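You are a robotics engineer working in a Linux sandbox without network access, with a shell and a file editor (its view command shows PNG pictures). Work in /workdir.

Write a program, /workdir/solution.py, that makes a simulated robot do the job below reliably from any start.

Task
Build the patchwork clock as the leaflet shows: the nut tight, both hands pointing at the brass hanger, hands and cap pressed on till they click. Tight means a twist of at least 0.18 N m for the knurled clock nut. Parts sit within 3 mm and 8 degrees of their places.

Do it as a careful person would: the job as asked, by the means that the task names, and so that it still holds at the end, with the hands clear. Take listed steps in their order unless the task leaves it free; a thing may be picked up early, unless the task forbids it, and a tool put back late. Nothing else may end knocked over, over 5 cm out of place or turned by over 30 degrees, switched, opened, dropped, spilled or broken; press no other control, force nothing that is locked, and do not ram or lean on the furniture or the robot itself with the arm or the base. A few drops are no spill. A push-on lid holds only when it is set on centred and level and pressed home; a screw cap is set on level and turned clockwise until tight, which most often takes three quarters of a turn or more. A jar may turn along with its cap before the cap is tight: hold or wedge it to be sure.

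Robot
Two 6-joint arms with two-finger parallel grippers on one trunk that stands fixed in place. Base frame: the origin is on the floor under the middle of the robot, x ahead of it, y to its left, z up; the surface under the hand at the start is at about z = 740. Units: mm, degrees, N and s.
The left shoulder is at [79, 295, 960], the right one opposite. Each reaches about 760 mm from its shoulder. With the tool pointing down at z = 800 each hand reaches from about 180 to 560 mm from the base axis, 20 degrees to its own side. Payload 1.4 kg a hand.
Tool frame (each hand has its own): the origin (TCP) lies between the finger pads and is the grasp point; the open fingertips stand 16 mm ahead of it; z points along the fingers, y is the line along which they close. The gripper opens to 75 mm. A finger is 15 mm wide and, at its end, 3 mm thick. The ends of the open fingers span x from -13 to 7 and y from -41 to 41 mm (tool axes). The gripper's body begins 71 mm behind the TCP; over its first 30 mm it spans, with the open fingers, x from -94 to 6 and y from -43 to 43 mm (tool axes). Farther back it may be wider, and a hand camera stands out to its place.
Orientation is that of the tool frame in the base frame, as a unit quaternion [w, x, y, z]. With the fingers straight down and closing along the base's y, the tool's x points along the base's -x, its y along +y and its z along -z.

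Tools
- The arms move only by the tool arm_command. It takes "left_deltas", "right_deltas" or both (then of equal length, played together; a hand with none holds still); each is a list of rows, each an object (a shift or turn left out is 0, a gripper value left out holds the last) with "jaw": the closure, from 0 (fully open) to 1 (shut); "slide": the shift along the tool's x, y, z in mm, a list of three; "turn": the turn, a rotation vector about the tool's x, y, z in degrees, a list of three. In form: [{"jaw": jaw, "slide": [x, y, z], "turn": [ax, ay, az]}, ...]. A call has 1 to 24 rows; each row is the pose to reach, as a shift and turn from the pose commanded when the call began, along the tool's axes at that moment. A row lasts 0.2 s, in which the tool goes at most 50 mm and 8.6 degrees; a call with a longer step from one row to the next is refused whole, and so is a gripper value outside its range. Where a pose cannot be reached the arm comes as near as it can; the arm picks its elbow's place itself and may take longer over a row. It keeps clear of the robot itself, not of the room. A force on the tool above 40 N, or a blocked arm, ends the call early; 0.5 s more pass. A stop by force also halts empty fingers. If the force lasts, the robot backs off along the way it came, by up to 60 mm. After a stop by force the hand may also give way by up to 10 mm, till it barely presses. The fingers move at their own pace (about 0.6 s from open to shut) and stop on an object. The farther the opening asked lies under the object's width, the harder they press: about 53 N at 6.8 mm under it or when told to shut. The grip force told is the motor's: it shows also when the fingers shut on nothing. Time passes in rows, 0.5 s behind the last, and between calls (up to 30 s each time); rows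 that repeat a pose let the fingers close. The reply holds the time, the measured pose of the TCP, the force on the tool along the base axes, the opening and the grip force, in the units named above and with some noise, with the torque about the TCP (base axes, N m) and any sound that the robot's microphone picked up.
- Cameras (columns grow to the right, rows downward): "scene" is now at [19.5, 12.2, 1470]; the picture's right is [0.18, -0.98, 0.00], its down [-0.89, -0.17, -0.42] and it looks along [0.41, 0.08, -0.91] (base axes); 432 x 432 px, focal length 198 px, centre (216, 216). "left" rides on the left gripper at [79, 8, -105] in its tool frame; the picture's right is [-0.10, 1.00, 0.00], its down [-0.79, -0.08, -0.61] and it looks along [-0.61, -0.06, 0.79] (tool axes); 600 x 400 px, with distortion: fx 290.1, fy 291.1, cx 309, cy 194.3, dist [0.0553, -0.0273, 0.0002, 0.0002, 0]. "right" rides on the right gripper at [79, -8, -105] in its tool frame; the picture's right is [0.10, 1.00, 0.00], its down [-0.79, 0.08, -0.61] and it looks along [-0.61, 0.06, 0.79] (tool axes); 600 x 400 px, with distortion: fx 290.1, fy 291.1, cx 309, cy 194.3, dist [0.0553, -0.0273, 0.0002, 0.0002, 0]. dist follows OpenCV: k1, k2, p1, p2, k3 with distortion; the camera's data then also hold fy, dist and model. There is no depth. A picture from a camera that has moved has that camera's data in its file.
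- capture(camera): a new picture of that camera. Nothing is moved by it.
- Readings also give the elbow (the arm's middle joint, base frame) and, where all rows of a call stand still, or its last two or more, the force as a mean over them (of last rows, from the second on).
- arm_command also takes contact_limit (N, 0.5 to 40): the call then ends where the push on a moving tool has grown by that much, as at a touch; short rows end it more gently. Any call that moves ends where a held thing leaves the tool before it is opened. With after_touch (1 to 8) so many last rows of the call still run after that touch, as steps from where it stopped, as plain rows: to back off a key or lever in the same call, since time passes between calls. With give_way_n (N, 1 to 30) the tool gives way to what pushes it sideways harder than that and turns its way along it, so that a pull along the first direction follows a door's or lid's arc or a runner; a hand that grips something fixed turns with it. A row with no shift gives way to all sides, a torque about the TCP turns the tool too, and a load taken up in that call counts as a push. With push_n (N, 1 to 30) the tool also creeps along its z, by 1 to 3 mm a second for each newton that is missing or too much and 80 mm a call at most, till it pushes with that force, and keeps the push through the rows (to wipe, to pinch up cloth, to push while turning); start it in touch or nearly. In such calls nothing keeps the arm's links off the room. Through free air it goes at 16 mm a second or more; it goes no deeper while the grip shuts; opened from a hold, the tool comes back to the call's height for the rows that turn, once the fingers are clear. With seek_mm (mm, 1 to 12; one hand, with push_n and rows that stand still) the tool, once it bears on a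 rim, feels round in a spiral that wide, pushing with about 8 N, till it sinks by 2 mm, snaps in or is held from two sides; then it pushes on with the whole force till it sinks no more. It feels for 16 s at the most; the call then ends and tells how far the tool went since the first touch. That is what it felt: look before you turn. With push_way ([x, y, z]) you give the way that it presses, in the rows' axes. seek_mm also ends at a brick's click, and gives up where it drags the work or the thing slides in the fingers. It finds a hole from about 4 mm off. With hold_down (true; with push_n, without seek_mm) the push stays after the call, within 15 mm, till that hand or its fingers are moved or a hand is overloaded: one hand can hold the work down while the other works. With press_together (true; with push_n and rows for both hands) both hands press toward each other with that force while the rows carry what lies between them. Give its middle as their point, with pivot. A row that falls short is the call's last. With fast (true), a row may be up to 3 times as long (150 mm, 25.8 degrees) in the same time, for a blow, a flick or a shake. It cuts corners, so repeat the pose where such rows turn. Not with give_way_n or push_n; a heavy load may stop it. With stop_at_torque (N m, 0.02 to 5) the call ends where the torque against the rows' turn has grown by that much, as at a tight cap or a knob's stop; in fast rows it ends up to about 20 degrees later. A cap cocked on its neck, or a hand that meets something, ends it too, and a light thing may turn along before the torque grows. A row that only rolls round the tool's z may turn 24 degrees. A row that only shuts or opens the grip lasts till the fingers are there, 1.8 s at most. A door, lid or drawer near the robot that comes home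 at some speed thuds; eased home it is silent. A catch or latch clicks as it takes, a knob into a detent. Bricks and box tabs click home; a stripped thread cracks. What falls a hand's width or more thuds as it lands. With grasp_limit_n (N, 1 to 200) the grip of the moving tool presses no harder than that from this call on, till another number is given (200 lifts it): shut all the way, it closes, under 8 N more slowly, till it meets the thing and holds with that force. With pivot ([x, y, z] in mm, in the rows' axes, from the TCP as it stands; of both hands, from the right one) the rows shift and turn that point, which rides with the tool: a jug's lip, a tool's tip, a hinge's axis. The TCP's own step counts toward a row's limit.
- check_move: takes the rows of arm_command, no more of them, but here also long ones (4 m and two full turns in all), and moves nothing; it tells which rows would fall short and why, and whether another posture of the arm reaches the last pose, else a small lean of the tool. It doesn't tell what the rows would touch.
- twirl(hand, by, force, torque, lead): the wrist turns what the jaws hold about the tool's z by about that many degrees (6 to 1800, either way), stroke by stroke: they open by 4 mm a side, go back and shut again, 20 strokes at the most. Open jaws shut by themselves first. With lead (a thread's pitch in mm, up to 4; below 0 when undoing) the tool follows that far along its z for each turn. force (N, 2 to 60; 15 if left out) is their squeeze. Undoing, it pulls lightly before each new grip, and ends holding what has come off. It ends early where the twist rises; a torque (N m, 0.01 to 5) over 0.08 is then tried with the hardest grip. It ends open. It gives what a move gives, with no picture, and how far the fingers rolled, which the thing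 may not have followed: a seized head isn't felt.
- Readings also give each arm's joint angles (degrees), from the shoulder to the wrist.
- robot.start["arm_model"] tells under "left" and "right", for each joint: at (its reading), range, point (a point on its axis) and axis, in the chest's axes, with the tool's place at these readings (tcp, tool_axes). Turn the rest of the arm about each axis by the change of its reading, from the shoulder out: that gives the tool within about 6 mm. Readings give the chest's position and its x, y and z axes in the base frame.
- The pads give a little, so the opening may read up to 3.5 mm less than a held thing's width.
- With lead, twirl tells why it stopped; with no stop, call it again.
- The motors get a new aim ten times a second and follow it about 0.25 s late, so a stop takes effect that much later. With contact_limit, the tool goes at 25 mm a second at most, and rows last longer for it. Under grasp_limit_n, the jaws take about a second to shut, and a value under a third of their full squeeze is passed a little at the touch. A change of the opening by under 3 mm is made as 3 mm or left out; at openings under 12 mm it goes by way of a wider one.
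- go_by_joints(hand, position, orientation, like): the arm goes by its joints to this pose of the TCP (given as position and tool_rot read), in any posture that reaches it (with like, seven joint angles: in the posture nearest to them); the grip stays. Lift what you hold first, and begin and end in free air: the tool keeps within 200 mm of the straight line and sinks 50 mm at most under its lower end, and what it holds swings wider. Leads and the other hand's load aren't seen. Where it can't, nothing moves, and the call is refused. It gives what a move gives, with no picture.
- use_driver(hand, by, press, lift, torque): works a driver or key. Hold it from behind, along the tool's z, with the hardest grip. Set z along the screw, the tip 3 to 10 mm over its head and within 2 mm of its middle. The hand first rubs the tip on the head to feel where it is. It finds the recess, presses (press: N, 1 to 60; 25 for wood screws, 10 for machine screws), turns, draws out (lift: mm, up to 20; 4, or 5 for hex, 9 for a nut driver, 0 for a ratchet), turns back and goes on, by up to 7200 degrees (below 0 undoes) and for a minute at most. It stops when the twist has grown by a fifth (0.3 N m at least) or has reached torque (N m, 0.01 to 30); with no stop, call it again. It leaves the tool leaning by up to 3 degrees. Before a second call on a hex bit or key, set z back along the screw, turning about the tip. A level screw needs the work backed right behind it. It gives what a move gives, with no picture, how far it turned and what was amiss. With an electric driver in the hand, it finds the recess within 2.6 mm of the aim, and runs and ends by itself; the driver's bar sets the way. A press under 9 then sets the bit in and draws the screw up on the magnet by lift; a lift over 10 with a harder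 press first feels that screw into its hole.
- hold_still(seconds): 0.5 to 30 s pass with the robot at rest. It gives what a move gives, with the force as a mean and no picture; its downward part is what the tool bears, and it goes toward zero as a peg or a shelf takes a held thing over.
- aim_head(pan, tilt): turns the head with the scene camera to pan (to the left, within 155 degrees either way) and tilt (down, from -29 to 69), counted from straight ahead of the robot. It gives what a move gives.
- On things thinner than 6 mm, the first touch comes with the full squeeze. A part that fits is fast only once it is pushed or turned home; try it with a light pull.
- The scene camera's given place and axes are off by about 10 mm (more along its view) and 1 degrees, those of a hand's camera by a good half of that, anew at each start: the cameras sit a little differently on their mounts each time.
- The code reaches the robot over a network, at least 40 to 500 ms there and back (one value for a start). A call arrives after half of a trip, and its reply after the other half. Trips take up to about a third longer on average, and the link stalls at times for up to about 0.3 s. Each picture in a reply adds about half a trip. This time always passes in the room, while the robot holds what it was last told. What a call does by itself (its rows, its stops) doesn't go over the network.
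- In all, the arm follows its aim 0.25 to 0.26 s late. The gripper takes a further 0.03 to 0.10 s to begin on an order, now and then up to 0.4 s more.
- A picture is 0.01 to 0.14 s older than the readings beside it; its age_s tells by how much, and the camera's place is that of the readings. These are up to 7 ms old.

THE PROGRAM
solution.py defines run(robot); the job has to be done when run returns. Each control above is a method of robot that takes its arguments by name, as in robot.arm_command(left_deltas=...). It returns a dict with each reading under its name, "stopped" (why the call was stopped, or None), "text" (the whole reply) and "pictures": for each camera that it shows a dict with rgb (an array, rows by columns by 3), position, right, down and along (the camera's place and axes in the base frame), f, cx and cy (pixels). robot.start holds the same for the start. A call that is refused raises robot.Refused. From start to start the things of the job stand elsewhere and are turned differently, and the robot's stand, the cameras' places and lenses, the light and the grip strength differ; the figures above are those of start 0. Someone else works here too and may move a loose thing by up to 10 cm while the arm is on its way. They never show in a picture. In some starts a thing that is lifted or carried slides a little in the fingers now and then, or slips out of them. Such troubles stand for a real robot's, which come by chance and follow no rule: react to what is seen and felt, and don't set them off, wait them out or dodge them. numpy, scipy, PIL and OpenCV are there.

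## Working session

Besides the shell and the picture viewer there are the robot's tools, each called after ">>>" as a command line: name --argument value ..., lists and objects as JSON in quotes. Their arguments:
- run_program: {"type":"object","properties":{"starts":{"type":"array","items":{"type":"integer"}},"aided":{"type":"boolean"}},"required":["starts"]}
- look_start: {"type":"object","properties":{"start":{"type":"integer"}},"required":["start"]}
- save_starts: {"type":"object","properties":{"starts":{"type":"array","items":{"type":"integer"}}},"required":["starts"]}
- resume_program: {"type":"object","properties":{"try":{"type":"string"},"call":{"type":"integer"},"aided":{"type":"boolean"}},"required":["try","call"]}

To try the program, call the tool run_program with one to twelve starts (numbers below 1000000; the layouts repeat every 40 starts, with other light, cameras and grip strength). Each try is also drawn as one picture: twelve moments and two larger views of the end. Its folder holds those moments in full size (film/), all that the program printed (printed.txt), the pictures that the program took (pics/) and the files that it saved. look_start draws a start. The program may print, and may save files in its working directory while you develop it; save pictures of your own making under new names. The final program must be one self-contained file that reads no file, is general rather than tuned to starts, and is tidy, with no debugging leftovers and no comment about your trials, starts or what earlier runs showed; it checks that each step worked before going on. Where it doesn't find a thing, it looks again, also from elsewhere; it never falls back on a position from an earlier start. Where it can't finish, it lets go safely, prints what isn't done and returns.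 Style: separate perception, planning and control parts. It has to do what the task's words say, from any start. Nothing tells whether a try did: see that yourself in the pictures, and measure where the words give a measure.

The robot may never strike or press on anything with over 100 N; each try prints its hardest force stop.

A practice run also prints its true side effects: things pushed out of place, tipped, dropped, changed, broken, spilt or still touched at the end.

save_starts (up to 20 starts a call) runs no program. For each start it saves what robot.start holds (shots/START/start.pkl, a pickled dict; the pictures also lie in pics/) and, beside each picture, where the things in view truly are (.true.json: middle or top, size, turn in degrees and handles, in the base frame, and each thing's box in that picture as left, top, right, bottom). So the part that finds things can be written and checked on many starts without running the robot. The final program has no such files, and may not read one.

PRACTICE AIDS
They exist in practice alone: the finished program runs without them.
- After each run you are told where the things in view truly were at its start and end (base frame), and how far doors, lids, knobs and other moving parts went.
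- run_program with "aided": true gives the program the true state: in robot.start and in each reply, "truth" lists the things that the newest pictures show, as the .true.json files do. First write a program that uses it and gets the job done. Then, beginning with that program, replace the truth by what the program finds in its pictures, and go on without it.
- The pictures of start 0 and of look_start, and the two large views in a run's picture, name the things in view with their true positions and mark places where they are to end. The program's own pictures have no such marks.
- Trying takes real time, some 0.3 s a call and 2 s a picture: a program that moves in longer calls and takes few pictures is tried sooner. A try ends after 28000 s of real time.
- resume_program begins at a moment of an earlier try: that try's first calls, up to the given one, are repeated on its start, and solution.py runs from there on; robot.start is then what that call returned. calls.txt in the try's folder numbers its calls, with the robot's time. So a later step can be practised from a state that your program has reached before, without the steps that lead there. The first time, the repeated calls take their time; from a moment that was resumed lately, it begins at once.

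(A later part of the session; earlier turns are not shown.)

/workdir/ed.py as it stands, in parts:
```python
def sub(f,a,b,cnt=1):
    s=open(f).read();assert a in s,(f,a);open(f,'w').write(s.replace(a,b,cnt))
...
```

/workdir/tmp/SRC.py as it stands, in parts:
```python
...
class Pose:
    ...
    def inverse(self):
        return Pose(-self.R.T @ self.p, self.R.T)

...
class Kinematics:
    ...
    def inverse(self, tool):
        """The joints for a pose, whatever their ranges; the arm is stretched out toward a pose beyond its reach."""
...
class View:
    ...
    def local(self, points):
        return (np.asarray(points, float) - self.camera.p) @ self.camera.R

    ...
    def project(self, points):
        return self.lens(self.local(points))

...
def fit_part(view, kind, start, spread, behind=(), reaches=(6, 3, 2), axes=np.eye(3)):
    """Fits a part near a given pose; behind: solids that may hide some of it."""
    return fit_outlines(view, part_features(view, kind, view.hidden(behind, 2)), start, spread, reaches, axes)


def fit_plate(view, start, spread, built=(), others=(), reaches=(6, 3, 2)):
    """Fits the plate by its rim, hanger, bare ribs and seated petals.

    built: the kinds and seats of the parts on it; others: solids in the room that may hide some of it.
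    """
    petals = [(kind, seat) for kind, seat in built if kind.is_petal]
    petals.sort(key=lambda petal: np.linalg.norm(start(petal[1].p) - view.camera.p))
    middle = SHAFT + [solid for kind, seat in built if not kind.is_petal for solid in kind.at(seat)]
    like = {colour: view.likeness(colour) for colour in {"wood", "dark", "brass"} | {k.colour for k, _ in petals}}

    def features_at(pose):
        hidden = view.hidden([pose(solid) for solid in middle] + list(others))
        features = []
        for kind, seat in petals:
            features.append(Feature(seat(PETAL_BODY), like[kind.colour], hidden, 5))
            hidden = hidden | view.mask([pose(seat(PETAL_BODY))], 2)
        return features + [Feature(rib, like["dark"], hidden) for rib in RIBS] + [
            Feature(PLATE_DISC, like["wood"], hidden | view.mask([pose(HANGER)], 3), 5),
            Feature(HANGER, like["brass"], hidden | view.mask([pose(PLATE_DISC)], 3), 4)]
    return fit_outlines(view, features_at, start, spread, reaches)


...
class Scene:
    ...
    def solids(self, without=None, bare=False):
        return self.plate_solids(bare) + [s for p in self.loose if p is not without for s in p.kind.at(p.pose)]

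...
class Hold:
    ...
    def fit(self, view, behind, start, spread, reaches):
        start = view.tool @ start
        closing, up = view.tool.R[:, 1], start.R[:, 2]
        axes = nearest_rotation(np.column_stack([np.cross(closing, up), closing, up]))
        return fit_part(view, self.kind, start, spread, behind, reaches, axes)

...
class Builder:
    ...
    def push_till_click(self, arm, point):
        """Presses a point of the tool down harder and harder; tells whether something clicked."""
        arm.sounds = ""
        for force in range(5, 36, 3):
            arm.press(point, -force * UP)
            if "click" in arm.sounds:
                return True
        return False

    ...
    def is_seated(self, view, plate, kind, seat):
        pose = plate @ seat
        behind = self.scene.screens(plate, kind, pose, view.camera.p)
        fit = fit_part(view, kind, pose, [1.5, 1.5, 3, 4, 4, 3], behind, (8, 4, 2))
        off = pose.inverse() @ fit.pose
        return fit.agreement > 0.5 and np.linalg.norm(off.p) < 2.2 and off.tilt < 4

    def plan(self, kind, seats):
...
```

```bash
cd /workdir; tail -n +301 src/c_perception.py
```

```text
    return best


def hanger_votes(view, plate):
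    """For each of the twelve hours of a plate's pose, how much brass shows beyond the rim."""
    points = np.array([[x, y, -2] for x in (104, 109, 114, 119) for y in (-7, 7)])
    uv = view.project(plate(np.array([points @ seat.R.T for seat in PETAL_SEATS])))
    seen = view.inside(uv) & ~view.covered(view.hidden([plate(PLATE_DISC)]), uv)
    return ((2 * sample(view.likeness("brass"), uv) - 1) * seen).mean(1)


def fit_fingers(views, nominal):
    """The camera's pose on the tool, from where the two fingers show in its pictures."""
    a, b = FINGER_EDGES[:-1], FINGER_EDGES[1:]
    counts = np.array([5, 5, 16, 4, 4, 8, 5, 8])
    points = np.vstack([np.linspace(p, q, 2 * n + 1)[1::2] for p, q, n in zip(a, b, counts)])
    along = np.repeat(b - a, counts, axis=0)
    blacks = [view.likeness("black") for view in views]

    def outline(view, mount):
        to_camera = mount.inverse()
        uv, ahead = (np.vstack([view.lens(to_camera(f)) for f in finger_points(p, view.opening)])
                     for p in (points, points + 0.01 * along))
        tangent = (ahead - uv) / np.linalg.norm(ahead - uv, axis=1, keepdims=True)
        return uv, np.c_[tangent[:, 1], -tangent[:, 0]] * np.repeat([1, -1], len(points))[:, None]

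    def contrast(mount):
        total = 0.0
        for view, black in zip(views, soft):
            uv, normals = outline(view, mount)
            total += (sample(black, (uv - 3 * normals)[None]) - sample(black, (uv + 3 * normals)[None])).sum()
        return total

    soft = [cv2.GaussianBlur(black, (0, 0), 2.5) for black in blacks]
    grid = np.arange(-15, 16, 3.0)
    mount = max((nominal.shifted([x, y, z]) for x in grid for y in grid for z in grid), key=contrast)
    spread = np.array([6, 6, 6, 0.5, 0.5, 0.5])
    for reach in (7, 3, 2):
        matches = []
        for view, black in zip(views, blacks):
            uv, normals = outline(view, mount)
            shift, clear = find_edges(view, black, uv, normals, reach)
            matches.append((uv + normals * shift[:, None], normals * clear[:, None]))

        def misfit(x):
            trial = nominal.nudged(x[:6])
            errors = [((outline(view, trial)[0] - edges) * normals).sum(1) + x[6] * normals.any(1)
                      for view, (edges, normals) in zip(views, matches)]
            return np.r_[np.concatenate(errors), 0.5 * x[:6] / spread, x[6]]
        found = least_squares(misfit, np.r_[nominal.step_to(mount), 0], loss="cauchy", f_scale=reach / 5)
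        mount = nominal.nudged(found.x[:6])
    return mount


def blobs(mask, least):
    """The pixels (column, row) of each connected patch of at least so many."""
    count, labels, stats, _ = cv2.connectedComponentsWithStats(mask.astype(np.uint8))
    for label in range(1, count):
        left, top, width, height, area = stats[label]
        if area >= least:
            yield np.argwhere(labels[top:top + height, left:left + width] == label)[:, ::-1] + [left, top]


def patch_pose(view, kind, pixels, height):
    """The level pose in which a part lying at this height best explains a patch of pixels."""
    spots = view.on_plane(pixels, height + (1.5 if kind.colour == "black" else kind.height / 2))[:, :2]
    middle = spots.mean(0)
    if kind.is_round:
        return [level_pose([*middle, height], 0)]
    axis = np.linalg.eigh(np.cov((spots - middle).T))[1][:, 1]
    if kind.is_petal:
        return [level_pose([*(middle - 3.8 * rot_z(yaw)[:2, 0]), height], yaw)
                for yaw in bearing(axis) + np.array([0, 180, 30, 210, -30, 150])]
    poses = []
    for way in (axis, -axis):
        end = ((spots - middle) @ way).min()
        poses.append(level_pose([*(middle + way * (end + 10)), height], bearing(way)))
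    return poses


class Patch:
    """Connected pixels of one colour, cut out of a picture together with their surroundings."""

    BORDER = 40

    def __init__(self, view, pixels, hidden):
        self.view, self.middle, self.area = view, pixels.mean(0), len(pixels)
        self.corner = np.maximum(pixels.min(0) - self.BORDER, 0)
        (left, top), (right, bottom) = self.corner, pixels.max(0) + self.BORDER
        self.open = ~hidden[top:bottom, left:right]
        self.mask = np.zeros_like(self.open)
        self.mask[pixels[:, 1] - top, pixels[:, 0] - left] = True

    def overlap(self, solids):
        """Intersection over union of the patch and the outline of some solids."""
        model = fill_hulls([self.view.project(solid) - self.corner for solid in solids], self.mask.shape) > 0
        model &= self.open
        return np.count_nonzero(model & self.mask) / np.count_nonzero(model | self.mask)

    def share_of(self, kind, spot):
        """The patch's size over that of a part lying level at a spot."""
        return self.area / max(self.view.mask(kind.at(Pose(spot - UP * kind.height / 2))).sum(), 1)


def colour_mask(view, kind):
    mask = (view.likeness(kind.colour) > 0.5).astype(np.uint8)
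    return (cv2.morphologyEx(mask, cv2.MORPH_CLOSE, np.ones((5, 5))) if kind.is_petal else mask) > 0


def find_parts(view, kind, height, wanted, behind=()):
    """Every fit of this kind of part lying level at the given height, at places that wanted(point) accepts."""
    hidden = view.hidden(behind)
    if kind is MEDALLION:
        candidates = (view.hsv[..., 2] < 0.75 * cv2.blur(view.hsv[..., 2], (15, 15))) & ~hidden
    else:
        candidates = colour_mask(view, kind) & ~hidden
    features_at = part_features(view, kind, hidden)
    fits = []
    for pixels in blobs(candidates, 4 if kind is MEDALLION else 12):
        spot = view.on_plane(pixels.mean(0), height + kind.height)[0]
        if not wanted(spot):
            continue
        if kind is MEDALLION:
            start = level_pose(spot - UP * kind.height, 0)
            hole = view.mask([start(cylinder(kind.hole, kind.height, kind.height))]).sum()
            if not 0.25 * hole < len(pixels) < 2.0 * hole:
                continue
        else:
            patch = Patch(view, pixels, hidden)
            if not 0.3 < patch.share_of(kind, spot) < 2.5:
                continue
            start = max(patch_pose(view, kind, pixels, height), key=lambda pose: patch.overlap(kind.at(pose)))
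        spread = [10, 10, kind.depth_spread, 0.3, 0.3, 0.1 if kind.is_round else 30]
        fit = fit_outlines(view, features_at, start, spread, (8, 4, 2, 2) if kind.is_petal else (5, 3, 2))
        if kind is not MEDALLION and patch.overlap(kind.at(fit.pose)) < 0.5:
            continue
        if fit.agreement > 0.45 and fit.visible > 0.45 and abs(fit.pose.p[2] - height) < 5:
            fits.append(fit)
    return fits


def crossing(patches):
    """The point nearest to the rays through some patches, and by how far it misses the farthest."""
    rays = [patch.view.rays(patch.middle)[0] for patch in patches]
    across = np.array([np.eye(3) - np.outer(ray, ray) / (ray @ ray) for ray in rays])
    origins = np.array([patch.view.camera.p for patch in patches])
    point = np.linalg.solve(across.sum(0) + 1e-6 * np.eye(3), np.einsum("nij,nj->i", across, origins))
    return point, np.linalg.norm(np.einsum("nij,nj->ni", across, point - origins), axis=1).max()


def fit_patches(kind, patches, point):
    """The pose, at any tilt, in which a part near a point best explains its patches, and how well it does."""
    def score(pose):
        solids = kind.at(pose)
        sunk = max(TABLE_HEIGHT - 2 - min(solid[:, 2].min() for solid in solids), 0)
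        return np.mean([patch.overlap(solids) for patch in patches]) - 0.01 * sunk - 0.0003 * pose.tilt

    def improved(pose):
        for size in (4.0, 2.0, 1.0, 0.5):
            steps = np.vstack([np.eye(6), -np.eye(6)]) * [size, size, size, 3 * size, 3 * size, 3 * size]
            for _ in range(10):
                trial = max([pose] + [pose.nudged(step) for step in steps], key=score)
                if trial is pose:
                    break
                pose = trial
        return pose

    tilts = [np.eye(3)] + [from_rotvec(tilt * rot_z(way)[:, 0]) for tilt in (20, 40, 60, 85) for way in range(0, 360, 45)]
    turns = [tilt @ rot_z(yaw) for tilt in tilts for yaw in range(0, 360, 360 if kind.is_round else 20)]
    starts = sorted((Pose(point - R @ kind.middle, R) for R in turns), key=score)
    views = [patch.view for patch in patches]
    fits = [fit_in_views(views, kind, improved(start)) for start in starts[-8:]]
    return max((((agreement + score(pose)) / 2, pose) for agreement, pose in fits), key=lambda fit: fit[0])


def fit_in_views(views, kind, pose):
    """Refines a pose by the part's outlines in several pictures; also gives how well they agree with it."""
    camera_noise = np.diag(np.square([1.5, 1.5, 1.5, 1, 1, 1]))
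    for spread in ([5, 5, 5, 12, 12, 12], [3, 3, 3, 6, 6, 6]):
        fits = [fit_part(view, kind, pose, spread, (), (6, 4, 2)) for view in views]
        fits = [fit for fit in fits if fit.visible > 0.5]
        weights = [fit.agreement ** 4 * np.linalg.inv(np.linalg.inv(fit.information + 1e-4 * np.eye(6)) + camera_noise)
                   for fit in fits]
        pull = sum((weight @ pose.step_to(fit.pose) for weight, fit in zip(weights, fits)), np.zeros(6))
        pose = pose.nudged(np.linalg.solve(sum(weights) + 0.002 * np.eye(6), pull))
    return sum(fit.agreement for fit in fits) / (len(fits) + 0.3), pose


def shows_slot(view, kind, pose):
    """From 1 to -1: whether the picture shows the dark slot in the underside of a petal, where it should."""
    facing = pose.R[:, 2] @ (pose.p - view.camera.p) / np.linalg.norm(pose.p - view.camera.p)
    uv = view.project(pose([[[x, y, 0] for x in range(-3, 12, 2)] for y in np.arange(-8, 8.1, 1)]))
    if not kind.is_petal or facing < 0.3 or not view.inside(uv).all() or view.covered(view.hidden(), uv).any():
        return 0.0
    across = np.percentile(sample(view.hsv[..., 2], uv), 70, axis=1)
    return float(2 * ramp(1 - across[4:-4].min() / min(across[:4].max(), across[-4:].max()), 0.33, 0.2) - 1)


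def right_side_up(views, kind, pose, likely_up):
    """A pose or its overturned twin: as a petal's slot tells, or else the one that is nearer to what is likely."""
    twin = kind.overturned(pose)
    votes = sum(shows_slot(view, kind, pose) - shows_slot(view, kind, twin) for view in views)
    return pose if votes + 0.5 * pose.R[:, 2] @ likely_up > 0 else twin


def find_strays(views, kind, known):
    """Poses, the likeliest first, of parts that lie anyhow, from pictures of one place taken from several sides.

    known: the solids of things that look alike but are accounted for.
    """
    patches = []
    for view in views:
        hidden = view.hidden(known)
        patches.append([Patch(view, pixels, hidden) for pixels in blobs(colour_mask(view, kind) & ~hidden, 12)])
    found, tried = [], []
    for these, those in itertools.combinations(patches, 2):
        for pair in itertools.product(these, those):
            point, miss = crossing(pair)
            if (miss > 6 or not TABLE_HEIGHT - 8 < point[2] < FACE_HEIGHT + 60
                    or any(np.linalg.norm(point - other) < 12 for other in tried)
                    or not all(0.25 < patch.share_of(kind, point) < 2.2 for patch in pair)):
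                continue
            tried.append(point)
            nearest = [min(some, key=lambda p: np.linalg.norm(p.view.project(point) - p.middle))
                       for some in patches if some]
            found.append(fit_patches(kind, [p for p in nearest if p in pair or crossing([*pair, p])[1] < 9], point))
    poses = []
    for score, pose in sorted(found, key=lambda f: -f[0]):
        if score > 0.55 and all(np.linalg.norm(pose(kind.middle) - other(kind.middle)) > 12 for other in poses):
            poses.append(pose)
    return poses


def gather_sightings(views, kinds, plate, behind):
    """Kinds and poses of the parts that the pictures show on the table, the surest first."""
    groups = []
    for view in views:
        def wanted(point):
            return (np.linalg.norm(point - view.camera.p) < 620 and point[0] < 850 and abs(point[1]) < 720
                    and flat_distance(point, plate.p) > PLATE_RADIUS - 10)
        for kind in kinds:
            for fit in find_parts(view, kind, TABLE_HEIGHT, wanted, behind):
                weight = (fit.agreement * fit.visible) ** 2 * 300 / np.linalg.norm(fit.pose.p - view.camera.p)
                group = next((g for g in groups if g[0] is kind and flat_distance(g[1][0][1].p, fit.pose.p) < 18), None)
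                if group is None:
                    groups.append((kind, [(weight, fit.pose)]))
                else:
                    group[1].append((weight, fit.pose))
    groups.sort(key=lambda group: -sum(weight for weight, _ in group[1]))
    best = [(kind, max(seen, key=lambda s: s[0])[1]) for kind, seen in groups]
    return [(kind, level_pose([*pose.p[:2], TABLE_HEIGHT], pose.yaw)) for kind, pose in best]


def calibrate(arms, sightings):
    """Each arm's joint offsets and the plate's pose, from (arm, view, fit) sightings of the level plate.

    Also gives the sightings that agree with these; the others date from before or after the plate was moved.
    """
    def terms_of(arm, view, fit):
        lever = np.eye(6)
        lever[:3, 3:] = np.radians(np.cross(np.eye(3), fit.pose.p - view.camera.p).T)
        arm_noise = np.diag(np.square([0.6, 0.6, 0.6, 0.12, 0.12, 0.12]))
        noise = np.linalg.inv(fit.information + 1e-3 * np.eye(6)) * 4 + lever @ arm_noise @ lever.T
        return arm, view.reading, view.tool.inverse() @ fit.pose, np.linalg.inv(np.linalg.cholesky(noise))

    def misses(x, terms):
        level, offsets = level_pose([x[0], x[1], FACE_HEIGHT], x[2]), dict(zip(arms, x[3:].reshape(-1, 6)))
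        return [level.step_to(arm.kin.forward(reading + offsets[arm]) @ seen) for arm, reading, seen, _ in terms]

    def misfit(x):
        return np.concatenate([term[3] @ miss for term, miss in zip(terms, misses(x, terms))] + [x[3:] / 2.0])

    x = np.zeros(3 + 6 * len(arms))
    while sightings:
        terms = [terms_of(*sighting) for sighting in sightings]
        x[:3] = np.r_[np.median([fit.pose.p[:2] for _, _, fit in sightings], axis=0), sightings[0][2].pose.yaw]
        x = least_squares(misfit, x, loss="soft_l1", f_scale=2).x
        off = np.linalg.norm(np.array(misses(x, terms))[:, :2], axis=1)
        if off.max() < 7:
            break
        sightings = [sighting for sighting, miss in zip(sightings, off) if miss < max(7, 0.8 * off.max())]
    return x[3:].reshape(-1, 6), level_pose([x[0], x[1], FACE_HEIGHT], x[2]), sightings
```

```bash
cd /workdir; cat build.py; echo ------; cat harness.py; echo ------; cat hooks.py; echo ------; cat main4.py; echo ------; cat lg; echo -----; cat ed.py; echo -----; cat dev.py; echo ----; cat fails.py; echo; cat zoom.py; echo; cat show.py
```

```text
#!/usr/bin/env python
"""build.py [main.py] [runs/x/state_N.pkl]  ->  solution.py with the dev harness"""
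import sys,glob,base64,zlib,re
src=''.join(open(f).read() for f in sorted(glob.glob('/workdir/src/*.py')))
if sys.argv[1:]==['final']:
    open('/workdir/solution.py','w').write(src);sys.exit()
main=[a for a in sys.argv[1:] if a.endswith('.py')] or ['main_all.py'];st=[a for a in sys.argv[1:] if a.endswith('.pkl')]
state='STATE=None;STATE_N=0\n'
if st: state='STATE=%r;STATE_N=%s\n'%(base64.b64encode(zlib.compress(open(st[0],'rb').read())).decode(),re.search(r'state_(\d+)',st[0])[1])
open('/workdir/solution.py','w').write(src+open('/workdir/harness.py').read()+state+open('/workdir/hooks.py').read()+open(main[0]).read())
------


# ======================================================================== DEV HARNESS
import pickle, io, base64, time, functools, traceback, re, os, zlib
np.set_printoptions(precision=2, suppress=True, linewidth=220)
LOGF = None
def log(*a):
    global LOGF
    if LOGF is None: LOGF = open('log.txt', 'w')
    print(f'[{SPY.n} {SPY.clock:.0f}s]', *a, file=LOGF); LOGF.flush()
class Spy:
    def __init__(s, robot, n=0):
        s.truth = []; s.limit = globals().get('LIMIT', 1300)
        s.robot, s.start, s.Refused, s.n, s.pics, s.clock = robot, robot.start, robot.Refused, n, 0, 0
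        s.f = open('replies.pkl', 'wb'); s.keep(('start', {}, robot.start)); s.last = robot.start
    def keep(s, item):
        name, kw, r = item
        r = dict(r); r['pictures'] = {c: {**p, 'rgb': cv2.imencode('.png', p['rgb'], [cv2.IMWRITE_PNG_COMPRESSION, 1])[1]} for c, p in r.get('pictures', {}).items()}
        pickle.dump((s.n, name, kw, r), s.f); s.f.flush()
    def __getattr__(s, name):
        f = getattr(s.robot, name)
        def call(**kw):
            if s.n > s.limit: raise RuntimeError('call limit')
            try: r = f(**kw)
            except s.Refused as e:
                log('REFUSED', name, e); raise
            s.n += 1; s.clock = r.get('clock', s.clock); s.keep((name, kw, r)); s.last = r
            if r.get('truth'): s.truth = r['truth']
            extra = [l for l in r['text'].splitlines() if not re.match(r'^(clock|left_|right_|chest|head pan|stops so far|pictures?\b|\w+ joints allow)', l.strip()) and l.strip()]
            if name != 'capture' and (extra or r['stopped']): log('  TEXT', name, r['stopped'], ' | '.join(extra)[:400])
            return r
        return call
def _shared():
    d = {}
    for i, k in enumerate(KINDS):
        d['K%d' % i] = k
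        for j, g in enumerate(GRIPS[k]): d['G%d_%d' % (i, j)] = g
        for j, g in enumerate(PINCHES[k]): d['P%d_%d' % (i, j)] = g
    for i, s in enumerate(PETAL_SEATS): d['S%d' % i] = s
    for k, s in globals().get('SEATS', {}).items():
        for j, t in enumerate(s):
            if not k.is_petal: d['T%s%d' % (k.name, j)] = t
    return d
def dump_state(b):
    ids = {id(v): k for k, v in _shared().items() if k[0] not in 'GP'}; ids[id(SPY)] = 'robot'
    for k, v in globals().items():
        if isinstance(v, type) and v.__module__ == Pose.__module__: ids[id(v)] = 'C' + k
    class P(pickle.Pickler):
        def persistent_id(s, o): return ids.get(id(o))
    f = io.BytesIO(); P(f, 2).dump(b); return f.getvalue()
def load_state(data, robot=None):
    d = _shared(); d['robot'] = robot
    class U(pickle.Unpickler):
        def persistent_load(s, k): return globals()[k[1:]] if k[0] == 'C' else d.get(k, GRIPS[PETALS[0]][0])
    return U(io.BytesIO(data)).load()
def checkpoint(b, tag=''):
    open('state_%d.pkl' % SPY.n, 'wb').write(dump_state(b)); log('CHECKPOINT', SPY.n, tag)
def wrap_(owner, name, before=None, after=None):
    g = globals(); f = g.get(name) if owner is None else getattr(g.get(owner), name, None)
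    if f is None: return
    @functools.wraps(f)
    def w(*a, **k):
        c = before(*a, **k) if before else None
        try: r = f(*a, **k)
        except Trouble as e:
            if not getattr(e, 'told', 0): e.told = 1; log('TROUBLE in', name, e)
            raise
        if after: after(r, c, *a, **k)
        return r
    if owner is None: g[name] = w
    else: setattr(g[owner], name, w)
def pz(p): return f'{p.p} rv{to_rotvec(p.R)}'
def fz(f): return f'ag {f.agreement:.2f} n {f.points} vis {f.visible:.2f}'
def install():
    for line in HOOKS: line()
HOOKS = []
------
def hooks():
    def rel(b): return b.scene.plate.inverse() @ b.hold.where
    def on_seat(b):
        r = rel(b)
        if b.hold.kind.is_petal: r = min(PETAL_SEATS, key=lambda s: np.linalg.norm(s.p - r.p)).inverse() @ r
        return pz(r)
    def true_rel(b):
        T = getattr(SPY, 'truth', None) or []
        P = [t for t in T if 'plate' in t['name']]
        if not P: return ''
        y = P[0]['yaw'] + 90; P = level_pose([*(np.array(P[0]['centre'][:2]) - 15 * rot_z(y)[:2, 0]), 764], y)
        t = min(T, key=lambda t: np.linalg.norm(np.array(t['centre']) - b.hold.where.p) + 99 * (b.hold.kind.name.split()[0] not in t['name']))
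        r = P.inverse() @ level_pose(np.array(t['centre']) - UP * t['size'][2] / 2, t['yaw'] + 90)
        if b.hold.kind.is_hand: r = r @ Pose([-(b.hold.kind.radius - 9) / 2, 0, 0])
        if b.hold.kind.is_petal: r = min(PETAL_SEATS, key=lambda s: np.linalg.norm(s.p - r.p)).inverse() @ r
        return f'TRUE {r.p.round(1)} {r.yaw:.0f} tilt {t["tilt"]}'
    wrap_('Builder', 'take_stock', None, lambda r, c, b: (log('offsets', [a.kin.offsets for a in b.arms], 'plate', b.scene.plate.p, b.scene.plate.yaw), [log(' part', p.kind.name, p.pose.p, round(p.pose.yaw)) for p in b.scene.loose]))
    wrap_(None, 'plan_carry', lambda *a, **k: (checkpoint(B, 'plan ' + (a[2][0].kind.name if a[2] else '-')), time.process_time())[1],
          lambda r, c, *a, **k: log('PLAN', r and (r.part.kind.name, r.start.arm.side, 'lean', r.start.grip.lean, 'exact', r.start.grip.exact, 'cramp %.0f' % r.start.cramp, 'from', r.part.pose.p, 'to', r.end.pose.p, 'seat' if r.seat else 'RELAY', 'q', r.start.q.round(), r.end.q.round()), '%.1fs' % (time.process_time() - c)))
    wrap_('Builder', 'sight_part', lambda b, arm, part: part.pose, lambda r, c, b, arm, part: log(' sight', c.step_to(r)))
    wrap_('Hold', 'measure', None, lambda r, c, h, v, *a, **k: log('  hold', pz(h.tool_for(Pose()).inverse().inverse() @ h.grip.tool.inverse()), 'ag %.2f' % h.agreement, 'w', h.arm.opening))
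    wrap_('Builder', 'sight_plate', lambda b, *a, **k: b.scene.plate, lambda r, c, b, *a, **k: log('  plate', c.step_to(b.scene.plate)))
    wrap_('Builder', 'observe', None, lambda r, c, b, *a, **k: log(' on seat', on_seat(b), true_rel(b)))
    wrap_('Arm', 'can_reach', None, lambda r, c, *a, **k: log('  can_reach', r))
    wrap_('Arm', 'step', lambda a, t, w: a.reading.copy(), lambda r, c, a, t, w: log('   step', *[f'J{j+1}{"+" if w[j] > 0 else "-"} want {t[j]:.2f} got {a.reading[j] - c[j]:.2f} (bias {a.bias[j]:.2f} lag {a.step_lag[j]:.2f})' for j in np.flatnonzero(w)], 'others %.2f' % abs((a.reading - c)[w == 0]).max()))
    wrap_('Arm', 'poise', lambda *a: SPY.n, lambda r, c, a, p, place, *x: log('  poised in', SPY.n - c, a.misses(p, place)[[0, 3]], 'gap %.1f' % (a.tool(p)[2] - place[2])))
    wrap_('Search', 'next_stroke', None, lambda r, c, s, o, h, *a: log(' STROKE from', o, 'to', r[:2], 'handy', h[:2]))
    wrap_('Arm', 'drag', lambda a, *x: a.reading.copy(), lambda r, c, a, p, sh, f: log('   drag pull %.1f' % f, 'moved', a.reading - c))
    wrap_('Arm', 'line', None, lambda r, c, a, goal, *x, **k: log('   line miss', goal.step_to(a.tool), 'F', a.force))
    wrap_('Arm', 'sink', None, lambda r, c, a, p, h, *x, **k: log('  sink left %.2f' % (a.tool(p)[2] - h), B.hold and on_seat(B)))
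    wrap_('Arm', 'squeeze', None, lambda r, c, a, f: log(' squeeze', a.opening))
    wrap_('Builder', 'travel', None, lambda r, c, b, a, goal, *x, **k: log('  travel miss', a.side, goal.step_to(a.tool)))
    for n in ('pick', 'set_down', 'fit_petal', 'enter', 'release', 'fit_on_shaft', 'free_hands', 'search', 'inspect', 'review_plate', 'sweep', 'slide_plate'):
        wrap_('Builder', n, lambda b, *a, n=n, **k: (log(n.upper()), n.startswith('fit') and checkpoint(b, n)), None)
    wrap_(None, 'find_strays', None, lambda r, c, v, k, *a: log(' STRAYS', k.name, [(p.p, round(p.tilt), round(p.yaw)) for p in r]))
    wrap_('Builder', 'carry')
    wrap_('Arm', 'twist', None, lambda r, c, a, p, ang, push=0, **k: push and log('TWIST', ang, push, 'J6 defl %.2f' % (a.command - a.slack)[5], 'T', a.torque, 'F', a.force, 'w', a.opening, 'at', B.scene.plate.inverse()(a.tool(p))))
    wrap_('Builder', 'grip_nut', None, lambda r, c, b, st: log('GRIP', b.scene.plate.inverse()(st.arm.tool(r)), 'yaw %.1f' % b.scene.plate.yaw, tr('plate', 'd clock nut')))
    wrap_('Builder', 'is_seated', None, lambda r, c, b, *a, **k: log(' SEATED', r))
    wrap_(None, 'fit_part', None, lambda r, c, v, kind, start, *a, **k: log('    fit', kind.name, fz(r), (start.inverse() @ r.pose).p, to_rotvec(start.R.T @ r.pose.R)))
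    wrap_(None, 'fit_plate', None, lambda r, c, *a, **k: log('    fit plate', fz(r)) if B.scene.loose or B.scene.built else None)
HOOKS.append(hooks)
_run = run
def run(robot):
    global SPY, B
    SPY = Spy(robot, STATE_N); install(); t = time.process_time()
    try:
        if STATE:
            B = load_state(zlib.decompress(base64.b64decode(STATE)), SPY)
            for a in B.arms:
                if a.lag.min() > .15: a.bias *= 0; a.lag = np.zeros(6); a.step_lag = np.full(6, -.05)
        else:
            B = Builder(SPY)
        main(B)
    except Exception:
        log(traceback.format_exc()); print(traceback.format_exc()[-700:])
    try: checkpoint(B, 'end')
    except Exception as e: print('no checkpoint', e)
    print('calls', SPY.n, 'clock', SPY.clock, 'cpu %.0f' % (time.process_time() - t))
def tr(*names): return [(t['centre'], t['yaw'], t['tilt']) for n in names for t in getattr(SPY, 'truth', []) if n in t['name']]
------
LIMIT = 600
def QUICK(b): return b.arms[0].robot.start['left_position'][0] in (332.3, 287.8, 329.4, 319.4, 345.6)
def hooks2():
    wrap_('Arm', 'press', None, lambda r, c, a, p, f, *x, **k: log('PRESS', f[2], 'F', a.force, 'T', a.torque, 'at', B.scene.plate.inverse()(a.tool(p)), 'lead', a.kin.forward(a.command).p - a.kin.forward(a.reading).p))
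    wrap_('Builder', 'tighten', lambda b: checkpoint(b, 'tighten'))
    wrap_('Builder', 'press_on', lambda b, k: checkpoint(b, 'press_on ' + k.name))
    wrap_('Builder', 'snug_up', None, lambda r, c, b, a, m: log('SNUG', r, '%.2f' % a.twist_felt))
    wrap_('Builder', 'calibrate', None, lambda r, c, b, v: log('CALIBRATE', r))
HOOKS.append(hooks2)
_enter = Builder.enter
def enter(b, mouth, point, clearance, span):
    last = b.hold.kind in FASTENERS[1:] and clearance < 0.5
    b.STROKES = 5 if last else 24
    try: _enter(b, mouth, point, clearance, span); log('ENTERED', mouth.p)
    except Trouble as e:
        if not last or 'go in' not in str(e): raise
        log('NOT ENTERED', mouth.p)
Builder.enter = enter
_ptc = Builder.push_till_click
def ptc(b, arm, point):
    r = _ptc(b, arm, point); arm.look(); log('PUSHED', r, tr('plate', 'hand', 'cap')); return r
Builder.push_till_click = ptc
_po = Builder.press_on
def po(b, kind):
    try: _po(b, kind)
    finally: b.scene.fast.add(kind)
Builder.press_on = po
def main(b):
    if not STATE: b.take_stock()
    skip = PETALS[1:] if QUICK(b) else KINDS[6:]
    Scene.unfinished = lambda s, f=Scene.unfinished: [k for k in f(s) if k not in skip]
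    try: b.build()
    except Trouble as e: print('gave up', e); b.free_hands()
    b.look_around(b.scene.level_plate.p, 2)
    for a in b.arms: b.park(a)
------
#!/bin/bash
# lg run pattern [from] : filtered log
f=$(ls -d /workdir/runs/$1*|head -1)/log.txt
awk -F'[[ ]' -v a=${3:-0} -v b=${4:-99999} '($2+0>=a && $2+0<=b) || !/^\[/' $f | grep -E "$2" | sed -E "s/array\(|np.float64\(|'|\)//g; s/ +/ /g" | cut -c1-${W:-170}
-----
def sub(f,a,b,cnt=1):
    s=open(f).read();assert a in s,(f,a);open(f,'w').write(s.replace(a,b,cnt))
def between(f,a,b,new):
    s=open(f).read();i=s.index(a);j=s.index(b,i) if b else len(s);open(f,'w').write(s[:i]+new+s[j:])
A,B,C,D,E,F=['/workdir/src/'+n for n in ('a_geometry.py','b_shapes.py','c_perception.py','d_planning.py','e_control.py','f_task.py')]
-----
import glob,pickle,json,sys
_src=''.join(open(f).read() for f in sorted(glob.glob('/workdir/src/*.py')))
exec(compile(_src,'SRC','exec'))
open('/workdir/tmp/SRC.py','w').write(_src)
from mont import mont
np.set_printoptions(precision=2,suppress=True,linewidth=200)
def rundir(run): return sorted(glob.glob(f'/workdir/runs/{run}*'),key=len)[0]
def load(run): return pickle.load(open(glob.glob(f'/workdir/runs/{run}*/log.pkl')[0],'rb'))
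def draw(view,items,scale=3):
    im=cv2.resize(np.ascontiguousarray(view.raw[...,::-1]),None,fx=scale,fy=scale,interpolation=cv2.INTER_CUBIC)
    for solids,pose,col in items:
        for s in solids:
            u=(view.project(pose(s))+.5)*scale-.5
            cv2.polylines(im,[cv2.convexHull(np.round(np.clip(u,-9000,9000)*8).astype(np.int32))],True,col,1,cv2.LINE_AA,3)
    return im
def crop(im,view,p,w,h,scale=3):
    u=(view.project(p)*scale).astype(int);x=int(np.clip(u[0]-w//2,0,im.shape[1]-w));y=int(np.clip(u[1]-h//2,0,im.shape[0]-h));return im[y:y+h,x:x+w]
exec(open('/workdir/harness.py').read())
def replies(run):
    f=open(rundir(run)+'/replies.pkl','rb');out={}
    while True:
        try: n,name,kw,r=pickle.load(f)
        except EOFError: return out
        r['name'],r['kw']=name,kw
        if name=='capture': r={**{k:v for k,v in out[n-1].items() if k.startswith(('left','right'))},**r}
        out[n]=r
def state(run,n): return load_state(open(f'{rundir(run)}/state_{n}.pkl','rb').read())
def view_of(arm,r):
    arm.note(r);p=dict(r['pictures'][arm.side]);p['rgb']=cv2.imdecode(p['rgb'],1)
    return View(p,arm.reading,arm.tool,arm.mount,arm.opening,arm.white)
import os,re as _re
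def checkpoints(run): return sorted(int(_re.search(r'\d+',f)[0]) for f in os.listdir(rundir(run)) if f.startswith('state'))
def state_before(run,n): return state(run,max(c for c in checkpoints(run) if c<=n))
----
"""fails.py run pattern : the 'on seat' lines leading to each trouble"""
import sys,glob,re
for d in sorted(glob.glob(f'/workdir/runs/{sys.argv[1]}*')):
    L=open(d+'/log.txt').read().splitlines()
    for i,l in enumerate(L):
        if 'TROUBLE' in l and re.search(sys.argv[2],l):
            j=i
            while j>0 and 'FIT_' not in L[j]: j-=1
            print('==',d[-11:],l[:90])
            out=[x for x in L[j:i] if re.search('on seat|sink left',x)]+[x for x in L[j:i] if re.search(' fit .*petal',x)][-1:]
            k=int(sys.argv[3]) if len(sys.argv)>3 else 8
            for x in (out if len(out)<=k else out[:3]+out[3-k:]): print('   ',re.sub(r' +',' ',re.sub(r' \d+s\]',']',x)).replace('on seat','')[:120])

"""zoom.py run:call[,call] ... [-l colour] : crops round the fingers, optionally with a likeness map"""
from dev import *
args=sys.argv[1:];col=None;box=(200,90,440,290)
if '-l' in args: i=args.index('-l');col=args[i+1];del args[i:i+2]
if '-b' in args: i=args.index('-b');box=eval(args[i+1]);del args[i:i+2]
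ims=[];sc=400/(box[2]-box[0])
for a in args:
    run,ns=a.split(':');R=replies(run)
    for n in map(int,ns.split(',')):
        while not R[n].get('pictures'): n+=1
        b=state_before(run,max(n,min(checkpoints(run))));side=list(R[n]['pictures'])[0];v=view_of(b.arms[side=='right'],R[n])
        cut=lambda im:cv2.resize(np.ascontiguousarray(im[box[1]:box[3],box[0]:box[2]]),None,fx=sc,fy=sc,interpolation=cv2.INTER_CUBIC)
        im=cut((np.clip(v.rgb/1.3,0,1)**.7*255).astype(np.uint8)[...,::-1]);cv2.putText(im,f'{run[4:]} {n}',(3,14),0,.5,(0,0,255));ims.append(im)
        if col: ims.append(cut(np.dstack([(v.likeness(col)*255).astype(np.uint8)]*3)))
while len(ims)%4: ims.append(ims[0]*0)
cv2.imwrite('tmp/a.png',np.vstack([np.hstack(ims[k:k+4]) for k in range(0,len(ims),4)]))

"""show.py run call[,call..] : pictures side by side"""
from dev import *
R=replies(sys.argv[1]);ns=[int(n) for n in sys.argv[2].split(',')]
mont([cv2.imdecode(list(R[n]['pictures'].values())[0]['rgb'],1)[...,::-1].copy() for n in ns],min(len(ns),int(sys.argv[4]) if len(sys.argv)>4 else 2),'tmp/a.png',float(sys.argv[3]) if len(sys.argv)>3 else 1)
```

```bash
cd /workdir; cat > tmp/e1.py <<'EOF'
from ed import *
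sub(F,'''        fit = fit_part(view, kind, pose, [1.5, 1.5, 3, 4, 4, 3], behind, (8, 4, 2))
        off = pose.inverse() @ fit.pose
        return fit.agreement > 0.5 and np.linalg.norm(off.p) < 2.2 and off.tilt < 4
''','''        fit = fit_part(view, kind, pose, [1.5, 1.5, 1.5, 3, 3, 3], behind, (8, 4, 2))
        return fit.agreement > 0.45 and apparent_shift(view, kind.solids[0], pose, fit.pose) < 2.6
''')
sub(C,'''def fit_plate(view''','''def apparent_shift(view, solid, pose, other):
    """How far apart (mm, across the line of sight) a solid's corners show in two poses."""
    pixels = np.sqrt(np.square(view.project(pose(solid)) - view.project(other(solid))).sum(1).mean())
    return float(pixels * view.local(pose.p)[2] / view.fx)


def fit_plate(view''')
sub(F,'if "click" in arm.sounds:','if "snap" in arm.sounds or "click" in arm.sounds:')
EOF
python tmp/e1.py 2>&1 || PYTHONPATH=. python tmp/e1.py; cat tseat2.py | head -40; ./lg 034_start2 "PLAN|TROUBLE|hold|fit medal|squeeze|PICK" 150 330 | head -70
```

```text
from dev import *
C=pickle.load(open('tmp/seats.pkl','rb'));ims=[];res=[]
for run,n,k,s,(pic,rd,tool,mount,op,white),plate,built,t,neg in C:
    v=View(pic,rd,Pose(*tool),Pose(*mount),op,white);k=KINDS[k];seat=PETAL_SEATS[s];sc=Scene();sc.built=[(KINDS[a],PETAL_SEATS[b]) for a,b in built]
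    sc.plate=Pose(*plate);me=k.at(sc.plate@seat)+k.at((sc.plate@seat).raised(6))
    f=fit_plate(v,sc.level_plate,[5,5,4,.5,.5,1.5],sc.built,me,(12,6,3,2));pose=f.pose@seat
    fit=fit_part(v,k,pose,[1.5,1.5,1.5,3,3,3],sc.screens(f.pose,k,pose,v.camera.p),(8,4,2))
    d=np.linalg.norm(v.project(fit.pose(PETAL_BODY))-v.project(pose(PETAL_BODY)),axis=1)*v.local(pose.p)[2]/v.fx
    off=pose.inverse()@fit.pose
    res.append((neg,t['centre'][2],t['tilt'],np.sqrt((d**2).mean()),fit.agreement,run,n,k.colour,off.p,to_rotvec(off.R)))
    if not neg and res[-1][3]>1.25 and len(ims)<8: ims.append(crop(draw(v,[(k.solids,pose,(255,255,0)),(k.solids,fit.pose,(0,0,255))]),v,pose.p,400,300))
pos=sorted([r for r in res if not r[0]],key=lambda r:-r[3]);neg=sorted([r for r in res if r[0]],key=lambda r:r[3])
print(len(pos),len(neg))
for r in pos[:12]+neg[:8]: print(*[round(x,2) if isinstance(x,float) else x for x in r])
print('low ag',[(round(r[4],2),r[5][4:],r[6]) for r in sorted(pos,key=lambda r:r[4])[:5]])
while len(ims)%4: ims.append(ims[0]*0)
cv2.imwrite('tmp/a.png',np.vstack([np.hstack(ims[k:k+4]) for k in range(0,len(ims),4)]))
[150 366s] fit medallion ag 0.28 n 31 vis 1.00 [-1.13 2.36 -0. ] [-0.04 -0.07 0. ]
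[151 369s] squeeze 55.2
[152 369s] fit medallion ag 0.30 n 29 vis 0.87 [-0.9 0.02 -0.07] [0.07 0.02 0. ]
[152 369s] fit medallion ag 0.00 n 0 vis 0.90 [0. 0. 0.] [0. 0. 0.]
[152 369s] fit medallion ag 0.39 n 37 vis 0.91 [-2.72 -0.08 -3.48] [0.84 3.8 0. ]
[152 369s] fit medallion ag 0.39 n 37 vis 0.90 [ 0.66 -0.2 -3.53] [0.88 4.4 0.01]
[152 369s] fit medallion ag 0.40 n 38 vis 0.90 [ 1.19 -0.1 -0.74] [0.8 3.87 0.01]
[152 369s] fit medallion ag 0.39 n 37 vis 0.90 [ 3.28 -0.27 -0.23] [0.8 4.89 0.01]
[152 369s] fit medallion ag 0.33 n 31 vis 0.99 [ 0.22 -1.06 -1.84] [ 1.86 15.67 -0. ]
[152 369s] hold [-3.81 0.14 4.75] rv[-0.57 -3.98 0.1 ] ag 0.40 w 55.2
[157 382s] fit medallion ag 0.57 n 54 vis 0.89 [-0.62 0.32 3.21] [ 0.57 -3.9 0.02]
[157 382s] hold [-3.08 -0.16 1.76] rv[-1.13 -0.08 0.12] ag 0.57 w 55.2
[159 385s] fit medallion ag 0.55 n 54 vis 0.91 [-0.73 -0.29 3.13] [ 0.34 -4.48 0.02]
[159 385s] hold [-2.94 0.45 1.86] rv[-0.91 0.5 0.11] ag 0.55 w 55.2
[161 388s] fit medallion ag 0.45 n 43 vis 0.90 [-0.27 -0.45 2.84] [ 0.09 -4.29 0.02]
[161 388s] fit medallion ag 0.47 n 45 vis 0.88 [-4.56 0.34 -2.23] [ 0.59 -0.06 -0. ]
[161 388s] fit medallion ag 0.46 n 44 vis 0.88 [-5.53 0.41 1.35] [ 0.69 -0.44 -0. ]
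[161 388s] fit medallion ag 0.45 n 43 vis 0.88 [-1. 0.46 0.64] [ 0.82 0.05 -0. ]
[161 388s] fit medallion ag 0.43 n 42 vis 0.90 [-2.31 0.04 4.28] [ 0.08 -0.01 -0. ]
[161 388s] fit medallion ag 0.25 n 27 vis 0.94 [-0.41 -2.91 1.35] [ 2.94 -7.18 0.04]
[161 388s] fit medallion ag 0.14 n 14 vis 0.94 [-0.74 0.94 0.51] [-3.03 3.7 -0.02]
[161 388s] hold [-3.38 0.6 2.17] rv[-0.66 0.32 0.1 ] ag 0.50 w 55.2
[164 395s] fit medallion ag 0.27 n 21 vis 0.76 [ 0.69 0.22 -0.3 ] [ 0.01 -0.14 0. ]
[164 395s] fit medallion ag 0.29 n 24 vis 0.64 [-6.81 -0.37 8.01] [ -1.59 -17.68 0.02]
[164 395s] fit medallion ag 0.31 n 25 vis 0.81 [-0.87 -0.06 -4.04] [ 0.03 3.19 -0.02]
[164 395s] fit medallion ag 0.24 n 22 vis 0.96 [ 6.44 0.41 -9.34] [ 0.42 8.74 -0.07]
[164 395s] fit medallion ag 0.32 n 27 vis 0.94 [ 5.66 0.6 -8.02] [ 1.06 12.07 -0.08]
[164 395s] fit medallion ag 0.31 n 27 vis 0.95 [10.32 0.65 -8.74] [ 1.63 12.72 -0.09]
[164 395s] fit medallion ag 0.27 n 24 vis 0.95 [ 5.25 1.14 -4.55] [-2.48 14.96 -0.06]
[164 395s] TROUBLE in measure the medallion does not show in the fingers
[192 464s] fit medallion ag 1.00 n 39 vis 1.00 [-1.64 -0.65 -3.35] [-0.74 -7.7 -1.04]
[192 464s] fit medallion ag 1.00 n 43 vis 1.00 [-2.23 1.41 -2.85] [-0.37 -7.2 0.01]
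[192 464s] fit medallion ag 0.98 n 42 vis 1.00 [-2.32 1.11 -6.15] [-0.43 -7.54 -1.59]
[192 464s] fit medallion ag 0.97 n 38 vis 1.00 [ 0.21 -1.04 0.87] [-0.24 -0.17 -0.36]
[192 464s] fit medallion ag 1.00 n 43 vis 1.00 [0.6 0.62 0.8 ] [ 0.23 0.2 -0.18]
[192 464s] fit medallion ag 0.98 n 42 vis 1.00 [-1.02 0.39 -1.86] [-0.03 0.12 -0.11]
[192 464s] fit medallion ag 1.00 n 39 vis 1.00 [-0.59 -1.44 -3.41] [ 2.91 -7.38 0.2 ]
[192 464s] fit medallion ag 1.00 n 43 vis 1.00 [-2.2 0.48 -2.68] [ 3.16 -6.53 -0.94]
[192 464s] fit medallion ag 1.00 n 43 vis 1.00 [-2.03 0.73 -6.01] [ 2.61 -6.92 -0.28]
[192 464s] fit medallion ag 1.00 n 39 vis 1.00 [ 0.55 -0.98 0.99] [-0.09 -0.34 -0.16]
[192 464s] fit medallion ag 1.00 n 43 vis 1.00 [0.01 0.75 1.02] [ 0.35 0.28 -0.95]
[192 464s] fit medallion ag 0.98 n 42 vis 1.00 [-1.02 -0.03 -1.83] [0.33 0.03 0.23]
[192 464s] fit medallion ag 1.00 n 39 vis 1.00 [-1.84 -0.57 -2.86] [-0.38 -8.91 0.86]
[192 464s] fit medallion ag 1.00 n 43 vis 1.00 [-2.75 1.03 -2.78] [ 0.67 -8.39 -5.12]
[192 464s] fit medallion ag 1.00 n 43 vis 1.00 [-3.83 0.49 -5.58] [ 0.75 -8.88 -7.35]
[192 464s] fit medallion ag 1.00 n 39 vis 1.00 [ 0.43 -1.01 0.98] [-0.4 -0.09 -0.5 ]
[192 464s] fit medallion ag 1.00 n 43 vis 1.00 [0.09 0.77 1.01] [ 0.08 0.39 -1.1 ]
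[192 464s] fit medallion ag 1.00 n 43 vis 1.00 [-1.14 0.06 -1.82] [ 0.03 0.17 -0.17]
[192 464s] fit medallion ag 1.00 n 39 vis 1.00 [-0.13 -1.35 -3.39] [ 6.49 -5.5 -0.5 ]
[192 464s] fit medallion ag 1.00 n 43 vis 1.00 [-2.11 -0.78 -3.16] [ 6.43 -4.57 -6.15]
[192 464s] fit medallion ag 1.00 n 43 vis 1.00 [-1.72 -1.4 -6.36] [ 6.07 -5.2 -2.12]
[192 464s] fit medallion ag 1.00 n 39 vis 1.00 [ 1.01 -0.37 0.99] [-0.03 -0.42 -0.39]
[192 464s] fit medallion ag 1.00 n 43 vis 1.00 [-0.37 0.88 0.85] [-0.04 0.4 -0.52]
[192 464s] fit medallion ag 0.98 n 42 vis 1.00 [-0.79 -0.68 -1.82] [0.08 0.14 0.24]
[192 464s] fit medallion ag 1.00 n 39 vis 1.00 [-1.62 1.22 -3.28] [-6.91 -4.5 -1.02]
[192 464s] fit medallion ag 1.00 n 43 vis 1.00 [-0.78 2.78 -3.2 ] [-5.77 -5.06 -7.51]
[192 464s] fit medallion ag 1.00 n 43 vis 1.00 [-1.87 2.63 -6.32] [-6.5 -4.22 1.31]
[192 464s] fit medallion ag 1.00 n 39 vis 1.00 [-0.55 -0.89 1.03] [-0.09 -0.23 -0.31]
[192 464s] fit medallion ag 1.00 n 43 vis 1.00 [0.85 0.12 0.86] [ 0.38 -0.13 -0.32]
[192 464s] fit medallion ag 0.98 n 42 vis 1.00 [-0.69 0.86 -1.81] [0.12 0.05 0.98]
[192 464s] fit medallion ag 1.00 n 39 vis 1.00 [-1.18 0.73 -3.51] [-7.88 -1.09 -3.59]
[192 464s] fit medallion ag 1.00 n 43 vis 1.00 [ 1.03 0.94 -3.11] [-7.41 -1.29 -1.49]
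[192 464s] fit medallion ag 0.98 n 42 vis 1.00 [ 1.49 1.93 -5.93] [-7.78 -1.39 -1.63]
[192 464s] fit medallion ag 1.00 n 39 vis 1.00 [-1.08 -0.44 0.85] [-0.2 0.11 -0.32]
[192 464s] fit medallion ag 1.00 n 43 vis 1.00 [ 0.76 -0.39 0.84] [ 0.27 -0.13 -0.8 ]
[192 464s] fit medallion ag 0.98 n 42 vis 1.00 [ 0.1 0.98 -1.93] [0.15 0.2 0.87]
[192 464s] fit medallion ag 1.00 n 39 vis 1.00 [ 0.83 -1.38 -3.32] [7.9 1.22 0.75]
[192 464s] fit medallion ag 1.00 n 43 vis 1.00 [-1.09 -2.39 -2.99] [ 7.06 2.21 -5.62]
[192 464s] fit medallion ag 1.00 n 43 vis 1.00 [-0.64 -2.54 -6.16] [7.46 1.09 2.25]
[192 464s] fit medallion ag 1.00 n 39 vis 1.00 [0.92 0.58 0.97] [ 0.19 0.28 -0.26]
```

```bash
cd /workdir; python zoom.py 034_start2:150,152,161,164 034_start0:150 -l cream -b 170,60,450,300; ./lg 034_start1 "TROUBLE"; ./lg 034_start2 "TROUBLE"; ./lg 034_start0 "PLAN ..med"; ./lg 034_start3 "PLAN ..med"
```

```text
[150 356s] TROUBLE in measure the medallion does not show in the fingers
[372 878s] TROUBLE in twist the right arm stopped: stopped in row 3 (right hand: the torque grew by the amount asked; the commanded pose is now the measured one
[422 976s] TROUBLE in press the right arm stopped: stopped in row 5 (right hand: the arm was blocked; the commanded pose is now the measured one
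[429 1000s] TROUBLE in sink the right arm stopped: stopped in row 18 (right hand: the force on the tool passed its limit at 42 N (the readings are from after the stop; th
[434 1011s] TROUBLE in line the right arm stopped: stopped in row 12 (right hand: the force on the tool passed its limit at 42 N (the readings are from after the stop; th
[439 1022s] TROUBLE in line the right arm stopped: stopped in row 11 (right hand: the force on the tool passed its limit at 43 N (the readings are from after the stop; th
[444 1032s] TROUBLE in line the right arm stopped: stopped in row 10 (right hand: the force on the tool passed its limit at 44 N (the readings are from after the stop; th
[449 1042s] TROUBLE in line the right arm stopped: stopped in row 10 (right hand: the force on the tool passed its limit at 45 N (the readings are from after the stop; th
[454 1052s] TROUBLE in line the right arm stopped: stopped in row 10 (right hand: the force on the tool passed its limit at 42 N (the readings are from after the stop; th
[458 1059s] TROUBLE in travel the right arm stopped: stopped in row 6 (right hand: the force on the tool passed its limit at 40 N (the readings are from after the stop; t
[463 1069s] TROUBLE in line the right arm stopped: stopped in row 10 (right hand: the force on the tool passed its limit at 44 N (the readings are from after the stop; th
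[468 1079s] TROUBLE in line the right arm stopped: stopped in row 11 (right hand: the force on the tool passed its limit at 43 N (the readings are from after the stop; th
[164 395s] TROUBLE in measure the medallion does not show in the fingers
[207 509s] TROUBLE in measure the medallion does not show in the fingers
[250 618s] TROUBLE in measure the medallion does not show in the fingers
[355 814s] TROUBLE in enter the medallion does not go in
[405 940s] TROUBLE in measure the medallion does not show in the fingers
[455 1065s] TROUBLE in measure the medallion does not show in the fingers
[504 1188s] TROUBLE in measure the medallion does not show in the fingers
[174 400s] PLAN (medallion, left, lean, 5, exact, True, cramp 0, from, [422.98, 287.16, 740. ], to, [472.54, 111.48, 775.5 ], seat, q, [-2., 40., 14., 31., 0., -2.], [-25
[247 581s] PLAN (medallion, left, lean, 5, exact, True, cramp 0, from, [364.46, 406.7 , 740. ], to, [450.77, 129.82, 775.5 ], seat, q, [19., 34., 26., 26., -0., 4.], [-23
```

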